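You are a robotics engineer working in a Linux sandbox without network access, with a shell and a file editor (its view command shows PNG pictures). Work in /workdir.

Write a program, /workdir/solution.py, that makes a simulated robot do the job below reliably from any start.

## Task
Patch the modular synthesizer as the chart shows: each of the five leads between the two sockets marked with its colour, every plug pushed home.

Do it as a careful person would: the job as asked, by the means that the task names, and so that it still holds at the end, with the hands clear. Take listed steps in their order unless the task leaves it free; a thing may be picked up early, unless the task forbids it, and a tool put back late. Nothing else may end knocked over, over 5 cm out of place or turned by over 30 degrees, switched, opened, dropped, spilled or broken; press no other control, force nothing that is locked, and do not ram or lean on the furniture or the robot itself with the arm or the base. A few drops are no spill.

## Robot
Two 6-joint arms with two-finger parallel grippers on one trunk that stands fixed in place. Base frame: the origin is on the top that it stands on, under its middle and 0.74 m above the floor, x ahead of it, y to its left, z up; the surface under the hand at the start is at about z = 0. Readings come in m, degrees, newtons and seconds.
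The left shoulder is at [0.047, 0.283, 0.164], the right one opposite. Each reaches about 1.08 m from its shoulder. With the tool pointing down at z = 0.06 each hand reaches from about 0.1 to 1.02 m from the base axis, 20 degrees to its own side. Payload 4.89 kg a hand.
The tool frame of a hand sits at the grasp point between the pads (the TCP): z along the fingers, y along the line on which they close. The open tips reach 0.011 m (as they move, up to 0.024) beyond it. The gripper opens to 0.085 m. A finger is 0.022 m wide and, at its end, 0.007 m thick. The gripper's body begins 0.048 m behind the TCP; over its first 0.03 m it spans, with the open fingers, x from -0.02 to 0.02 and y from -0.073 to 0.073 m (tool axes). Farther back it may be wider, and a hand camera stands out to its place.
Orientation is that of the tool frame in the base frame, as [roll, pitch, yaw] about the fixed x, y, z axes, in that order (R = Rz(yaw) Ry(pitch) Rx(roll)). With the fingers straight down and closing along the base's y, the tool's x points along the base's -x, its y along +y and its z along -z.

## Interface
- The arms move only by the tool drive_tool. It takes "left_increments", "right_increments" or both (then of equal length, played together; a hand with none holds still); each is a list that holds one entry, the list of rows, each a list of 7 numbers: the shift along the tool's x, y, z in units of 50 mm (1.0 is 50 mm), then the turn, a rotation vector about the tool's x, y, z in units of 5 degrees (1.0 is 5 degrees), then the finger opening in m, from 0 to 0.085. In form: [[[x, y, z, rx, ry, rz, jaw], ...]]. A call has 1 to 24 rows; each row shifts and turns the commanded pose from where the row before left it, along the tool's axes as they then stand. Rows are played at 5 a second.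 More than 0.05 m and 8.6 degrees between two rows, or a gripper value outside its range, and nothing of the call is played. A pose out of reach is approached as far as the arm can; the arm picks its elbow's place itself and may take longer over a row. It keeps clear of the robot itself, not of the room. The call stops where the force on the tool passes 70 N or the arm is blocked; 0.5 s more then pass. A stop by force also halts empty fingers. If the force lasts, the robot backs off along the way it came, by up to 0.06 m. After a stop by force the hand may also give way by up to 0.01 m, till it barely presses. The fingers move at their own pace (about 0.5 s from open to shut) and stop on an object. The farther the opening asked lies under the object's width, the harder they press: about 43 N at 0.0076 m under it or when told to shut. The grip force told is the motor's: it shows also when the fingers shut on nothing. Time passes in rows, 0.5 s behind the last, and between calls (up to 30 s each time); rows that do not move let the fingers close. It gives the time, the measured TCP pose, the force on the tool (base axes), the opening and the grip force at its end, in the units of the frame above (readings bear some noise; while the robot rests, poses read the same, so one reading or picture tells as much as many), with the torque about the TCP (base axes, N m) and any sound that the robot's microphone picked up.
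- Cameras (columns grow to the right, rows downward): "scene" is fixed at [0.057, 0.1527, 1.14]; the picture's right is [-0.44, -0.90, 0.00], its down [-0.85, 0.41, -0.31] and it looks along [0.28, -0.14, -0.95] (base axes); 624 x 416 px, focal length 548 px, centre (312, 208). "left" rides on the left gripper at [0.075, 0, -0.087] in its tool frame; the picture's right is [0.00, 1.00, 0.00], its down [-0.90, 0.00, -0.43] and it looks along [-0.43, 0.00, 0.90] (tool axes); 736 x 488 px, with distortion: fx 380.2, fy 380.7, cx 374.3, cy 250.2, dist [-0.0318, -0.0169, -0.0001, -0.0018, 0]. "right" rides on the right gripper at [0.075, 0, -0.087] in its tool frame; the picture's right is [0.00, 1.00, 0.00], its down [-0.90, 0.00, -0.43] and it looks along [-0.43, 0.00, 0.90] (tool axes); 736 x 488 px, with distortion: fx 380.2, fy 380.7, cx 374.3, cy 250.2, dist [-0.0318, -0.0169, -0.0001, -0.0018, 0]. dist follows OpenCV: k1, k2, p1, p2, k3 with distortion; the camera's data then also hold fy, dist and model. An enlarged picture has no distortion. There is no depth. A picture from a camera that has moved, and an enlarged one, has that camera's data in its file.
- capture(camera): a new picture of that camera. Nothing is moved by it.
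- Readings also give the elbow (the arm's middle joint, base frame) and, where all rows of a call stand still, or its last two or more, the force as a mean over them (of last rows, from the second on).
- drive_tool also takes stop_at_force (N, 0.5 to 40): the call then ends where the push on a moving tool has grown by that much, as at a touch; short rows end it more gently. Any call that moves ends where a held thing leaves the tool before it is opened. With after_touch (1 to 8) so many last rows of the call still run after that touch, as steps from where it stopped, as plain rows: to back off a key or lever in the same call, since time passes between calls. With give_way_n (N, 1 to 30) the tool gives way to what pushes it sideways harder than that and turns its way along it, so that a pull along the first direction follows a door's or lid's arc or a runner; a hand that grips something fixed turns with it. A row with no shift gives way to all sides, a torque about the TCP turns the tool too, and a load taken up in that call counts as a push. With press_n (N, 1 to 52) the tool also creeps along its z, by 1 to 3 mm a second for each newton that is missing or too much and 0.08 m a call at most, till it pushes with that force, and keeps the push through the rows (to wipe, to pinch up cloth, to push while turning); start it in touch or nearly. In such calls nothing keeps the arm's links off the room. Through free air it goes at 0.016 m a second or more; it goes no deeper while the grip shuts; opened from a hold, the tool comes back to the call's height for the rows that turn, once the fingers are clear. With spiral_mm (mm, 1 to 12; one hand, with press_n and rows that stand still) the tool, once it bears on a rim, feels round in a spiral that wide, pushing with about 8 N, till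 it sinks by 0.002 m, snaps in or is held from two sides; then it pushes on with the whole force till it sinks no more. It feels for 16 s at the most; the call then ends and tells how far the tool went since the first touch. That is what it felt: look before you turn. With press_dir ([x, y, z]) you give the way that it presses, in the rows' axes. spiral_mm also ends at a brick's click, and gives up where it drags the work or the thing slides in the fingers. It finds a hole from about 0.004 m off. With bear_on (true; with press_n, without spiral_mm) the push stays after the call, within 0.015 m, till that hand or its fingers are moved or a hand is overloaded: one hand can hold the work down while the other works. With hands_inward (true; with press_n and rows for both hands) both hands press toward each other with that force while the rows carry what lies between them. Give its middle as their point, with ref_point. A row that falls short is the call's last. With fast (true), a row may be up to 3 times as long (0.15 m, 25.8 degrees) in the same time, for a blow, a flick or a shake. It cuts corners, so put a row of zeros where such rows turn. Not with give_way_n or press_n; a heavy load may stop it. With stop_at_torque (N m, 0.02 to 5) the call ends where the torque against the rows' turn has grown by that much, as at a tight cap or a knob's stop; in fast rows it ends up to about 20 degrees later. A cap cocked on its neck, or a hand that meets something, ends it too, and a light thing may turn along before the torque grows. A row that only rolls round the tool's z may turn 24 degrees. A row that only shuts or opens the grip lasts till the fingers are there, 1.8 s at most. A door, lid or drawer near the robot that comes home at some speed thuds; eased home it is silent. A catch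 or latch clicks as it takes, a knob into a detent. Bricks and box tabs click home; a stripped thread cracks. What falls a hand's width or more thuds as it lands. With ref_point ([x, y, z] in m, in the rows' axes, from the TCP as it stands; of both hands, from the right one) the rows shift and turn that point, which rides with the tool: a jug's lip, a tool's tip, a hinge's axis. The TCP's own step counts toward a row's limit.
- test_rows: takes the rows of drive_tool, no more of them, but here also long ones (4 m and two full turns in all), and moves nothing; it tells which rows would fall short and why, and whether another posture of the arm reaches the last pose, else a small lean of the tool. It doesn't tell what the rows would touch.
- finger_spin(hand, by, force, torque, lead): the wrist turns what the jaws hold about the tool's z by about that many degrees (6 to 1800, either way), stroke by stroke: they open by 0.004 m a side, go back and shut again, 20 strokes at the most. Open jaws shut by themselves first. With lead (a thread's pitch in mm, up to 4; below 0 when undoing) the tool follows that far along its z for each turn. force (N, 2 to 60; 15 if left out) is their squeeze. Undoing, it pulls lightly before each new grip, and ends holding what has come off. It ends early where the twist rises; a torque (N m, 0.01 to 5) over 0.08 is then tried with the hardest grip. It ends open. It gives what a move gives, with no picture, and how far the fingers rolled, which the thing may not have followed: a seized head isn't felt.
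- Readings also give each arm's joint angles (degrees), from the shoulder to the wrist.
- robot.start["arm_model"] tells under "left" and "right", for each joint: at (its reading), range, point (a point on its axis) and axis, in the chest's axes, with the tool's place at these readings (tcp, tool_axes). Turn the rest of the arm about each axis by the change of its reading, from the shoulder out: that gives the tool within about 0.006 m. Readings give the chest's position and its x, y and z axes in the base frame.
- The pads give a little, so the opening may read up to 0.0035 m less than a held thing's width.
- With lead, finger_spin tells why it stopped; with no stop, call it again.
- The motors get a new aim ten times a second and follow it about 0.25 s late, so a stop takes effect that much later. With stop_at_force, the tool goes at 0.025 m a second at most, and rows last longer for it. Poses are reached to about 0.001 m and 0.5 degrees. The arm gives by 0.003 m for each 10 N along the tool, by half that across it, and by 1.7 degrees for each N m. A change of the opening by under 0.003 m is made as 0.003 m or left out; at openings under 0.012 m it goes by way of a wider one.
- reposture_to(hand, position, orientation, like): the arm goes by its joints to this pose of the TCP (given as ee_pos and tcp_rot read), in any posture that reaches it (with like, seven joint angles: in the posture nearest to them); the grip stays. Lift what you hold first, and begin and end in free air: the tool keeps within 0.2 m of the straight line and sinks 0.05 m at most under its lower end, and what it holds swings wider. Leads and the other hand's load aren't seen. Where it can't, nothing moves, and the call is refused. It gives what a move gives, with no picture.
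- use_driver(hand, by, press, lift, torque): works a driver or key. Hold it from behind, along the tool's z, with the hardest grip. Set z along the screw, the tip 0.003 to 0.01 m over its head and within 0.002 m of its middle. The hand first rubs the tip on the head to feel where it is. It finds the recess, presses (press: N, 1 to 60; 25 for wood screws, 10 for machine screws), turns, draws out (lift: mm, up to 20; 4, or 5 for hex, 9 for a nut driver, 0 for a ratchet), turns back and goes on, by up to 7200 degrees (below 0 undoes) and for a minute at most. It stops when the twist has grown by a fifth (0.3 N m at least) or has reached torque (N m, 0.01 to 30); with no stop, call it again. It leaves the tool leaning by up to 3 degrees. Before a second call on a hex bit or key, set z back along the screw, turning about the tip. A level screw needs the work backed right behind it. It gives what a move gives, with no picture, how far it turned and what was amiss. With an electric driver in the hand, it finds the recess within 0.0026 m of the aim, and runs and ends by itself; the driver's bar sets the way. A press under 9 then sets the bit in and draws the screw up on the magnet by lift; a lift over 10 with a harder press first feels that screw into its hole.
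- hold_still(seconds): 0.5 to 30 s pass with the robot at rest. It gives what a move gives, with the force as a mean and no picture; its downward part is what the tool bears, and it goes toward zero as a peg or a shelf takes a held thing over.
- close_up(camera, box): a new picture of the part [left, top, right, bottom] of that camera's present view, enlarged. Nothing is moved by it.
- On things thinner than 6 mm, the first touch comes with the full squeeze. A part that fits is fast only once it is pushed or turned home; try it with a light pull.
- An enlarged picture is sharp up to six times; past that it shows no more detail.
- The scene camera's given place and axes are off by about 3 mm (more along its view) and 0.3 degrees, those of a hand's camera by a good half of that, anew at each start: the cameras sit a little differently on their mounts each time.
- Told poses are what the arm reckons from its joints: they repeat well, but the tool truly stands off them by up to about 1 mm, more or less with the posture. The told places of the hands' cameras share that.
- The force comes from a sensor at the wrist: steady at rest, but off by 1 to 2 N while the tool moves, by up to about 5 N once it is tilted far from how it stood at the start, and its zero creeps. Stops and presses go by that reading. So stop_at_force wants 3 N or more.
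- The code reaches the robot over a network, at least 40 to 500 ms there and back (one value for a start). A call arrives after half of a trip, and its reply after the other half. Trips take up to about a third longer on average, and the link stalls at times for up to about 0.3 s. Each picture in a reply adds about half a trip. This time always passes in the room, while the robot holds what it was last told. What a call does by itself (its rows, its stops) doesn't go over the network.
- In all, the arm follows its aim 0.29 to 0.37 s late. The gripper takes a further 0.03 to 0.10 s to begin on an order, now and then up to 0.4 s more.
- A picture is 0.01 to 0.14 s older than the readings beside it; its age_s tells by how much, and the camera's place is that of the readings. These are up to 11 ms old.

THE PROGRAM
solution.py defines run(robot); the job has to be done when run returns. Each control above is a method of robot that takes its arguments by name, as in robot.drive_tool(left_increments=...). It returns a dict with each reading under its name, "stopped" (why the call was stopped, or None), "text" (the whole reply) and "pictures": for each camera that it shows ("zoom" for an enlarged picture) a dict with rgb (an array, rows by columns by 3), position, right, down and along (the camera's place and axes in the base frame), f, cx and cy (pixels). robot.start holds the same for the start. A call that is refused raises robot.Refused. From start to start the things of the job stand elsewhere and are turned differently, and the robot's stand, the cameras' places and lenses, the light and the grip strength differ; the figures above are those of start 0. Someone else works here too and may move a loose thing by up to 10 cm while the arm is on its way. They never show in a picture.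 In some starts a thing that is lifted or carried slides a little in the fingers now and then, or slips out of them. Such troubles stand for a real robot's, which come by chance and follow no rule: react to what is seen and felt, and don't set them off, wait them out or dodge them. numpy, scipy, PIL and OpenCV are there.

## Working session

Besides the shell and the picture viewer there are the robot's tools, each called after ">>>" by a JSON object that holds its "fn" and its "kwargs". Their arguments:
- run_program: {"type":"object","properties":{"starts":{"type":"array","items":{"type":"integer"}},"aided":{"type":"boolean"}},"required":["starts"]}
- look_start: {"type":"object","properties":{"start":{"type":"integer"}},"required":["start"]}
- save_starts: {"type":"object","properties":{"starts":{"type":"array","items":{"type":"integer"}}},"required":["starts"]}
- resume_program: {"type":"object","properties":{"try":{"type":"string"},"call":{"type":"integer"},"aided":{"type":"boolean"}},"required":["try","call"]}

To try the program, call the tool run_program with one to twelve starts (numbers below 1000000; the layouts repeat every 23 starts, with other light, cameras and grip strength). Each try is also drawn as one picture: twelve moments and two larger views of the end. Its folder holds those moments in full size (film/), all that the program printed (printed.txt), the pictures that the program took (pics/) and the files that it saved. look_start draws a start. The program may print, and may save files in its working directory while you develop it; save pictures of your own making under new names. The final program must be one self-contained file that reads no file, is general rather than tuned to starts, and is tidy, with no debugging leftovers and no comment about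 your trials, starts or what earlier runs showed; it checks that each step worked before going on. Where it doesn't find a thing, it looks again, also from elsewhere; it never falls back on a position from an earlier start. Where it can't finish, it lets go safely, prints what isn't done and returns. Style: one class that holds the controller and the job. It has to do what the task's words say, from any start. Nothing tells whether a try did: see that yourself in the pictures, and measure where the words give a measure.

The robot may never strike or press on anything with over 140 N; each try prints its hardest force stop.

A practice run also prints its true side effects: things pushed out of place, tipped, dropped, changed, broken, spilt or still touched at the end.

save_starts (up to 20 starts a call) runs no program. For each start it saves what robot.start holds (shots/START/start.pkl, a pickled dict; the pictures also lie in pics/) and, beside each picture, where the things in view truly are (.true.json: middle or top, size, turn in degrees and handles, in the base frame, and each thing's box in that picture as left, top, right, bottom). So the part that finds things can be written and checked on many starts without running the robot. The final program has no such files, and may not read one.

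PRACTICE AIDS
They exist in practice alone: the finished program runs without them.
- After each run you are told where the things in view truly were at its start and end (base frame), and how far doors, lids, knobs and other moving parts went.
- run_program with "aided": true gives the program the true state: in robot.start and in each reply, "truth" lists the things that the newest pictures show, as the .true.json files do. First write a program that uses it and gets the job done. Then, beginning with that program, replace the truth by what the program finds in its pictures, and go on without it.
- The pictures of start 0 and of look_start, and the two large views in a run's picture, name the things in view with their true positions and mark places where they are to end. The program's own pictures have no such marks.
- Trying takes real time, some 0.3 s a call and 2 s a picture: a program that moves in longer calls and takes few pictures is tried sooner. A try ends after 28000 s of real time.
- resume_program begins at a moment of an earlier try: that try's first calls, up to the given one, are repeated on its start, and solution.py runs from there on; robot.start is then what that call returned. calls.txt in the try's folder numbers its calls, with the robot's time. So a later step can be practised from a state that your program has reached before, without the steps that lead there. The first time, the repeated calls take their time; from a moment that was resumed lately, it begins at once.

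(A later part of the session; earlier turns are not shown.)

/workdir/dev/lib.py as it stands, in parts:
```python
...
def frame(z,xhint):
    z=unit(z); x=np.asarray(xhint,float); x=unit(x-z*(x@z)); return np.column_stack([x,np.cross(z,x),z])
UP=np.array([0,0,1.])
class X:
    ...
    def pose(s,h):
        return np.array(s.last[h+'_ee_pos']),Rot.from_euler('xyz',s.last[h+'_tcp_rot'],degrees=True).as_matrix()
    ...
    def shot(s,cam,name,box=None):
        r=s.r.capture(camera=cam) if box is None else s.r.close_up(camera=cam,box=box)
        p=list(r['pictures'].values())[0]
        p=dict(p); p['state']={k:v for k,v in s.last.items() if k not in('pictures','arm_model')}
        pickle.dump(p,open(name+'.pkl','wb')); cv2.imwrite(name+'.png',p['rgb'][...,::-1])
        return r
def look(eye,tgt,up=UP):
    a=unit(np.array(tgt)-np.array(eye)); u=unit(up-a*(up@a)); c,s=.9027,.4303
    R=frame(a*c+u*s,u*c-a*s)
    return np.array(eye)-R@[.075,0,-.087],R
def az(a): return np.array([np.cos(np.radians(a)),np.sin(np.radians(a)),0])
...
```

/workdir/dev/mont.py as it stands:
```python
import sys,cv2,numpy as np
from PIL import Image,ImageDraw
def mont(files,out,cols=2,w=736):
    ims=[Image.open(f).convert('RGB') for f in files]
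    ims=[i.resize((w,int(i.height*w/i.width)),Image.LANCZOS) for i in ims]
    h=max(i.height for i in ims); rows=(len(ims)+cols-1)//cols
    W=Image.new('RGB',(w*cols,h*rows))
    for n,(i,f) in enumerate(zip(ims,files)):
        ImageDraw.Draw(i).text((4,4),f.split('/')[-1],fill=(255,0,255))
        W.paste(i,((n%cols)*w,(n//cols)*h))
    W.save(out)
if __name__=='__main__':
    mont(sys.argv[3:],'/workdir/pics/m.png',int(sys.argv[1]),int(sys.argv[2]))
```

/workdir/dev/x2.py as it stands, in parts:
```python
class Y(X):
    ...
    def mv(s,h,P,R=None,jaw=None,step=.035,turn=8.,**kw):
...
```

>>> {"fn": "run_program", "kwargs": {"starts": [0]}}

```text
start 0: the program ran to its end; ended at 75 s after 62 calls; force stops 0; side effects: none; picture: runs/006_start0/film.png
truly, at the start (base frame, m): red patch lead middle [0.225, 0.267, 0.003]; red patch plug middle [0.186, 0.143, 0.007], turned 26.0 degrees; red patch plug middle [0.233, 0.137, 0.007], turned 161.0 degrees; yellow patch lead middle [0.315, 0.361, 0.003]; yellow patch plug middle [0.268, 0.241, 0.007], turned 8.0 degrees; yellow patch plug middle [0.314, 0.232, 0.007], turned 162.0 degrees; blue patch lead middle [0.194, -0.329, 0.003]; blue patch plug middle [0.123, -0.22, 0.007], turned 12.0 degrees; blue patch plug middle [0.168, -0.201, 0.007], turned -140.0 degrees; green patch lead middle [0.563, 0.398, 0.003]; green patch plug middle [0.487, 0.293, 0.007], turned 104.0 degrees; green patch plug middle [0.531, 0.273, 0.007], turned 121.0 degrees; purple patch lead middle [0.431, -0.383, 0.003]; purple patch plug middle [0.401, -0.257, 0.007], turned -20.0 degrees; purple patch plug middle [0.449, -0.254, 0.007], turned -14.0 degrees; patch chart middle [0.625, -0.022, 0.133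], turned -90.0 degrees
truly, at the end (base frame, m): red patch lead middle [0.224, 0.267, 0.003]; red patch plug middle [0.186, 0.143, 0.007], turned 26.0 degrees; red patch plug middle [0.233, 0.137, 0.007], turned 159.0 degrees; yellow patch lead middle [0.427, 0.163, 0.088]; yellow patch plug middle [0.353, 0.271, 0.008], turned 57.0 degrees; yellow patch plug middle [0.337, 0.133, 0.066], turned 177.0 degrees; blue patch lead middle [0.194, -0.329, 0.003]; blue patch plug middle [0.123, -0.22, 0.007], turned 12.0 degrees; blue patch plug middle [0.168, -0.201, 0.007], turned -140.0 degrees; green patch lead middle [0.563, 0.398, 0.003]; green patch plug middle [0.487, 0.293, 0.007], turned 104.0 degrees; green patch plug middle [0.531, 0.273, 0.007], turned 121.0 degrees; purple patch lead middle [0.431, -0.383, 0.003]; purple patch plug middle [0.401, -0.257, 0.007], turned -20.0 degrees; purple patch plug middle [0.449, -0.254, 0.007], turned -14.0 degrees; patch chart middle [0.625, -0.022, 0.133], turned -90.0 degrees
 [0.335, 0.1322, 0.1151] F [0.4, -0.3, -0.4] M [0.08, 0.01, 0.03] []
     depth 8.4
  rel [ 0. -0. -2.] t=47.4 [0.3349, 0.1325, 0.1143] F [-0.1, -0.2, 2.3] M [0.02, -0.06, 0.02] []
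     depth 9.2
  rel [-0. -0. -2.] t=48.3 [0.3349, 0.1322, 0.1134] F [-1.3, 2.2, 4.6] M [0.17, 0.0, 0.04] []
     depth 10.1
  rel [-0.2  0.3 -2. ] t=49.3 [0.3346, 0.1324, 0.1122] F [-0.7, -0.6, 5.9] M [0.03, -0.01, 0.01] []
     depth 11.3
  rel [-0. -0. -2.] t=50.2 [0.3344, 0.1326, 0.1091] F [-0.4, -0.3, 4.2] M [-0.02, 0.0, 0.01] []
     depth 14.4
  rel [-0. -0. -2.] t=51.2 [0.3344, 0.1326, 0.1078] F [-2.3, -0.1, 5.6] M [0.02, 0.05, 0.02] []
     depth 15.7
  rel [-0.4 -0.  -2. ] t=52.1 [0.3343, 0.1325, 0.1069] F [-1.2, -1.9, 8.9] M [-0.01, -0.01, 0.02] []
     depth 16.6
  rel [-0.2 -0.3 -2. ] t=53.1 [0.3338, 0.1327, 0.1051] F [-0.2, -0.4, 8.0] M [0.04, -0.01, 0.03] []
     depth 18.4
  rel [-0. -0. -2.] t=54.0 [0.3338, 0.1326, 0.1047] F [-2.3, 0.9, 10.8] M [-0.02, 0.01, 0.01] []
     depth 18.8
  rel [-0.4  0.1 -2. ] t=55.0 [0.3338, 0.1325, 0.1025] F [0.1, -0.3, 11.1] M [-0.02, 0.02, 0.03] []
     depth 21.0
  rel [-0. -0. -2.] t=55.9 [0.3338, 0.1327, 0.1012] F [-0.1, -0.2, 10.9] M [-0.05, -0.04, 0.01] []
     depth 22.3
  rel [-0. -0. -2.] t=56.9 [0.3337, 0.1326, 0.0986] F [0.1, -0.5, 10.6] M [0.05, -0.08, 0.04] []
     depth 24.9
  rel [-0. -0. -2.] t=57.8 [0.3338, 0.1327, 0.0969] F [0.5, -0.3, 10.7] M [0.04, -0.03, 0.04] []
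     depth 26.6
  rel [ 0. -0. -2.] t=58.8 [0.3337, 0.133, 0.095] F [-1.3, -2.4, 11.1] M [-0.09, -0.07, 0.02] ['heard: snap']
     depth 28.5
  rel [-0.2 -0.4 -2. ] t=59.8 [0.3336, 0.1327, 0.0942] F [-0.6, -1.2, 14.5] M [-0.05, -0.08, 0.03] []
     depth 29.3
  rel [-0. -0. -2.] t=60.7 [0.3335, 0.1327, 0.0942] F [-0.9, -2.1, 19.2] M [-0.1, -0.01, 0.02] []
     depth 29.3
  rel [-0.2 -0.3 -2. ] t=61.7 [0.3335, 0.1328, 0.0942] F [-1.5, -3.3, 23.5] M [-0.1, -0.01, 0.02] []
     depth 29.3
  rel [0.  0.  6.6] t=63.1 [0.3335, 0.1327, 0.0942] F [-2.3, 1.1, 10.1] M [0.01, -0.13, 0.03] []
grip right 0.0285 0.1 [0.4, 0.0, -0.2] [0.3335, 0.1327, 0.0941]
  rel [ 0.  0. 60.] t=66.3 [0.3339, 0.1311, 0.1503] F [0.2, 0.0, -1.1] M [0.01, -0.01, 0.01] []
  rel [  0.   0. 100.] t=68.1 [0.3335, 0.1315, 0.2503] F [0.5, 0.0, -1.0] M [0.01, 0.01, 0.0] []
right t=70.9 err [0.7 0.4 0.8] 0.25 F [-0.4, 0.0, -0.5] w 0.0285 j [21.5, -13.0, 0.0, 103.8, 91.0, 90.0, 21.3]
left t=74.5 err [ 0.3  0.2 -0.1] 0.32 F [0.0, -1.2, -0.5] w 0.03 j [-1.8, -10.9, 0.0, 105.4, 69.1, 91.2, -1.5]
```

```bash
cd /workdir/runs/006_start0; head -50 printed.txt | cut -c1-200; python3 ../../dev/mont.py 3 620 pre0.png held0.png lift.png ho_far0.png ho_scene0.png ho_near0.png ho_done0.png hover0.png hoverz0.png in0.png inz0.png outz0.png out0.png end.png end2.png
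```

```text
right t=1.9 err [-0.2 -0.4  0.3] 0.22 F [0.3, 0.3, 0.1] w 0.085 j [21.4, -13.1, 0.0, 104.0, 91.1, 90.0, 21.5]
left t=4.9 err [0.4 0.4 0. ] 0.13 F [0.2, 0.3, 0.1] w 0.0304 j [16.1, -21.3, 0.0, 137.4, 116.1, 90.1, 94.2]
left t=6.2 err [-0.8 -0.4  0.3] 0.22 F [0.5, 0.4, 0.3] w 0.0304 j [16.2, -7.8, 0.0, 147.0, 138.9, 90.0, 94.2]
left t=7.8 err [ 1.2 -0.1  0.3] 0.32 F [0.0, 0.1, 0.3] w 0.0304 j [16.0, -3.8, 0.0, 148.7, 145.2, 89.9, 94.0]
grip left 0.0062 41.3 [0.2, 0.1, 0.3] [0.3101, 0.2084, 0.0262]
left t=10.8 err [-0.1  0.7 -0.6] 0.14 F [0.6, 0.4, -0.3] w 0.0062 j [16.0, -19.5, 0.0, 139.8, 120.4, 90.0, 94.0]
left t=13.8 err [ 0.5 -0.7  0.1] 0.41 F [0.0, -0.3, -0.6] w 0.0062 j [-15.9, -35.5, 0.0, 120.8, 85.2, 90.3, -16.2]
left t=17.2 err [-0.2  0.7  1. ] 0.33 F [0.2, 0.0, -0.6] w 0.0062 j [-29.6, -30.1, 0.0, 92.6, 62.6, 90.3, -119.4]
left t=18.6 err [-0.2 -0.4 -0.9] 0.41 F [0.5, 0.0, -0.1] w 0.0062 j [-30.0, -32.6, 0.0, 100.3, 67.6, 89.7, -119.8]
left t=21.2 err [-0.7 -0.6  0.8] 0.26 F [1.0, 0.8, -0.7] w 0.0059 j [-8.7, -33.3, 0.0, 135.1, 96.8, 58.9, -100.1]
right t=24.9 err [0.2 0.2 0.1] 0.28 F [-0.5, -4.6, -2.6] w 0.041 j [35.5, -0.9, 0.0, 118.3, 146.0, 55.8, 134.4]
right t=27.0 err [-0.3  0.5 -0. ] 0.24 F [-0.4, -4.4, -2.4] w 0.041 j [39.9, 7.6, 0.0, 117.4, 156.4, 58.2, 139.3]
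grip right 0.014 43.6 [-3.3, -3.8, -2.6] [0.3291, 0.146, 0.2371]
[ 4.2  0.3 -1. ]
grip left 0.03 0.2 [1.2, 0.4, -0.2] [0.3277, 0.199, 0.2233]
left t=31.1 err [ 1.   0.2 -0.2] 0.47 F [0.8, -0.1, -0.8] w 0.03 j [-18.4, -36.4, 0.0, 124.9, 77.5, 60.1, -111.4]
left t=33.3 err [0.1 0.  1.4] 0.22 F [0.0, -0.2, 0.0] w 0.03 j [-27.6, -33.2, 0.0, 119.7, 86.2, 90.0, -117.6]
right t=37.1 err [-0.5  0.1 -0.4] 0.22 F [0.2, 0.2, -0.2] w 0.014 j [56.0, 15.7, 0.0, 96.9, 120.9, 102.4, 55.0]
right t=38.9 err [0.5 0.  0.1] 0.33 F [0.3, 0.0, -0.2] w 0.014 j [55.8, 19.7, 0.0, 102.3, 130.7, 102.3, 55.1]
  rel [  0.   0. -12.] t=40.7 [0.3344, 0.1316, 0.1268] F [0.1, 0.1, -0.2] M [-0.01, 0.0, 0.01] []
  rel [-0.  0. -2.] t=41.7 [0.3345, 0.1314, 0.1245] F [0.1, -0.1, -0.3] M [0.03, 0.0, 0.02] []
     depth -1.0
  rel [-0. -0. -2.] t=42.6 [0.3345, 0.1314, 0.1227] F [0.3, -0.3, -0.4] M [0.06, -0.02, 0.03] []
     depth 0.8
  rel [ 0. -0. -2.] t=43.6 [0.3346, 0.1322, 0.1208] F [1.7, 1.8, 0.7] M [0.17, -0.04, 0.03] []
     depth 2.7
  rel [ 0.2  0.3 -2. ] t=44.5 [0.3349, 0.1323, 0.1186] F [0.8, 0.9, -0.3] M [0.13, -0.05, 0.04] []
     depth 4.9
  rel [ 0.  0. -2.] t=45.5 [0.335, 0.1325, 0.1162] F [0.3, 0.1, -0.2] M [0.1, -0.02, 0.03] []
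     depth 7.3
  rel [ 0.  0. -2.] t=46.4 [0.335, 0.1322, 0.1151] F [0.4, -0.3, -0.4] M [0.08, 0.01, 0.03] []
     depth 8.4
  rel [ 0. -0. -2.] t=47.4 [0.3349, 0.1325, 0.1143] F [-0.1, -0.2, 2.3] M [0.02, -0.06, 0.02] []
     depth 9.2
  rel [-0. -0. -2.] t=48.3 [0.3349, 0.1322, 0.1134] F [-1.3, 2.2, 4.6] M [0.17, 0.0, 0.04] []
     depth 10.1
  rel [-0.2  0.3 -2. ] t=49.3 [0.3346, 0.1324, 0.1122] F [-0.7, -0.6, 5.9] M [0.03, -0.01, 0.01] []
     depth 11.3
  rel [-0. -0. -2.] t=50.2 [0.3344, 0.1326, 0.1091] F [-0.4, -0.3, 4.2] M [-0.02, 0.0, 0.01] []
     depth 14.4
  rel [-0. -0. -2.] t=51.2 [0.3344, 0.1326, 0.1078] F [-2.3, -0.1, 5.6] M [0.02, 0.05, 0.02] []
     depth 15.7
  rel [-0.4 -0.  -2. ] t=52.1 [0.3343, 0.1325, 0.1069] F [-1.2, -1.9, 8.9] M [-0.01, -0.01, 0.02] []
     depth 16.6
  rel [-0.2 -0.3 -2. ] t=53.1 [0.3338, 0.1327, 0.1051] F [-0.2, -0.4, 8.0] M [0.04, -0.01, 0.03] []
     depth 18.4
  rel [-0. -0. -2.] t=54.0 [0.3338, 0.1326, 0.1047] F [-2.3, 0.9, 10.8] M [-0.02, 0.01, 0.01] []
     depth 18.8
  rel [-0.4  0.1 -2. ] t=55.0 [0.3338, 0.1325, 0.1025] F [0.1, -0.3, 11.1] M [-0.02, 0.02, 0.03] []
     depth 21.0
```

View /workdir/pics/m.png

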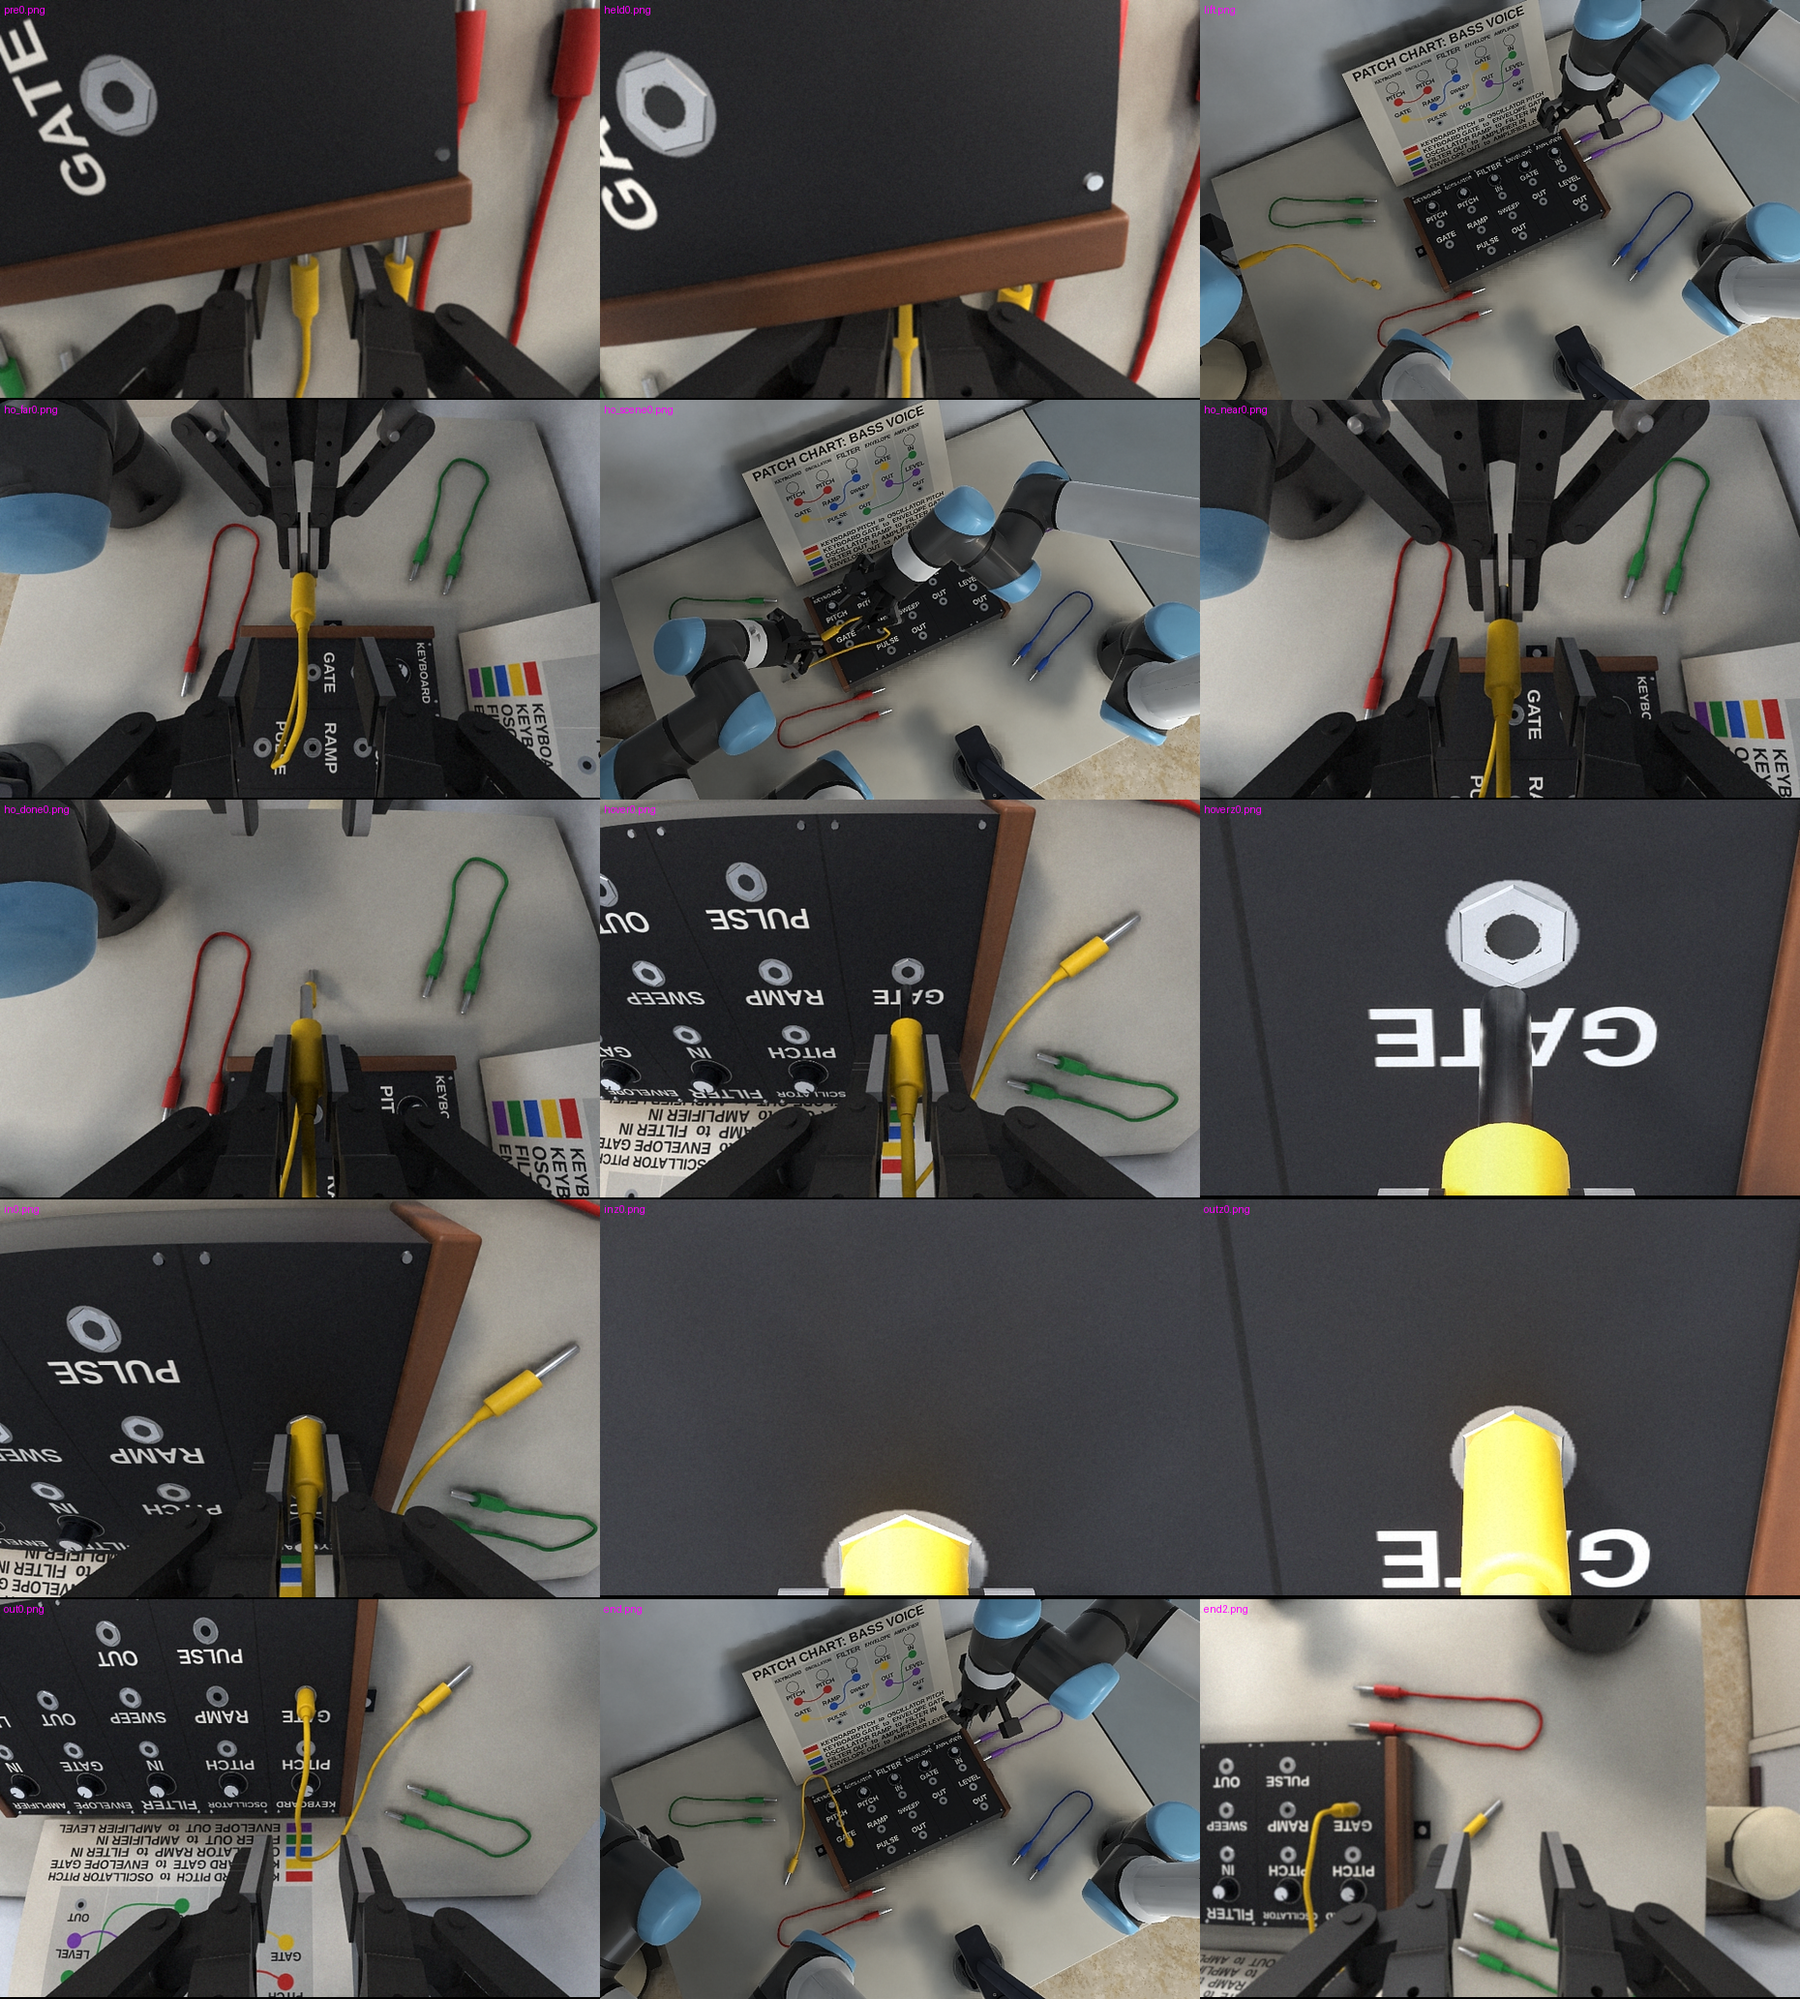

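```bash
cd /workdir
cat > dev/e5.py <<'EOF'
def run(robot):
    x=Y(robot); t0=time.time()
    D=frame(-UP,[-1,0,0])
    for h,g in(('left',1),('right',-1)):
        P,Q=x.pose(h); x.mv(h,[.45,.42*g,.36],D)
    for h,g in(('left',1),('right',-1)):
        x.mv(h,[.33,0,.33],D); x.shot(h,h+'_v1')
        x.mv(h,[.45,0,.33],frame([.57,0,-.82],[-1,0,0])); x.shot(h,h+'_chart')
        x.mv(h,[.32,-.03*g,.2],frame(-UP,[0,g,0])); x.shot(h,h+'_v2')
        x.mv(h,[.32,.03*g,.2],frame(-UP,[0,-g,0])); x.shot(h,h+'_v3')
        x.mv(h,*look([.38,0,.3],[.38,0.0001,0],az(180))); x.shot(h,h+'_v4')
        x.mv(h,*look([.33,.3*g,.42],[.33,.3001*g,0],az(180))); x.shot(h,h+'_s1')
        x.mv(h,*look([.57,.33*g,.42],[.57,.3301*g,0],az(180))); x.shot(h,h+'_s2')
        x.mv(h,[.45,.42*g,.36],D)
    print('real',time.time()-t0)
EOF
cat dev/lib.py dev/x2.py dev/e5.py > solution.py
```

```text
(no output)
```

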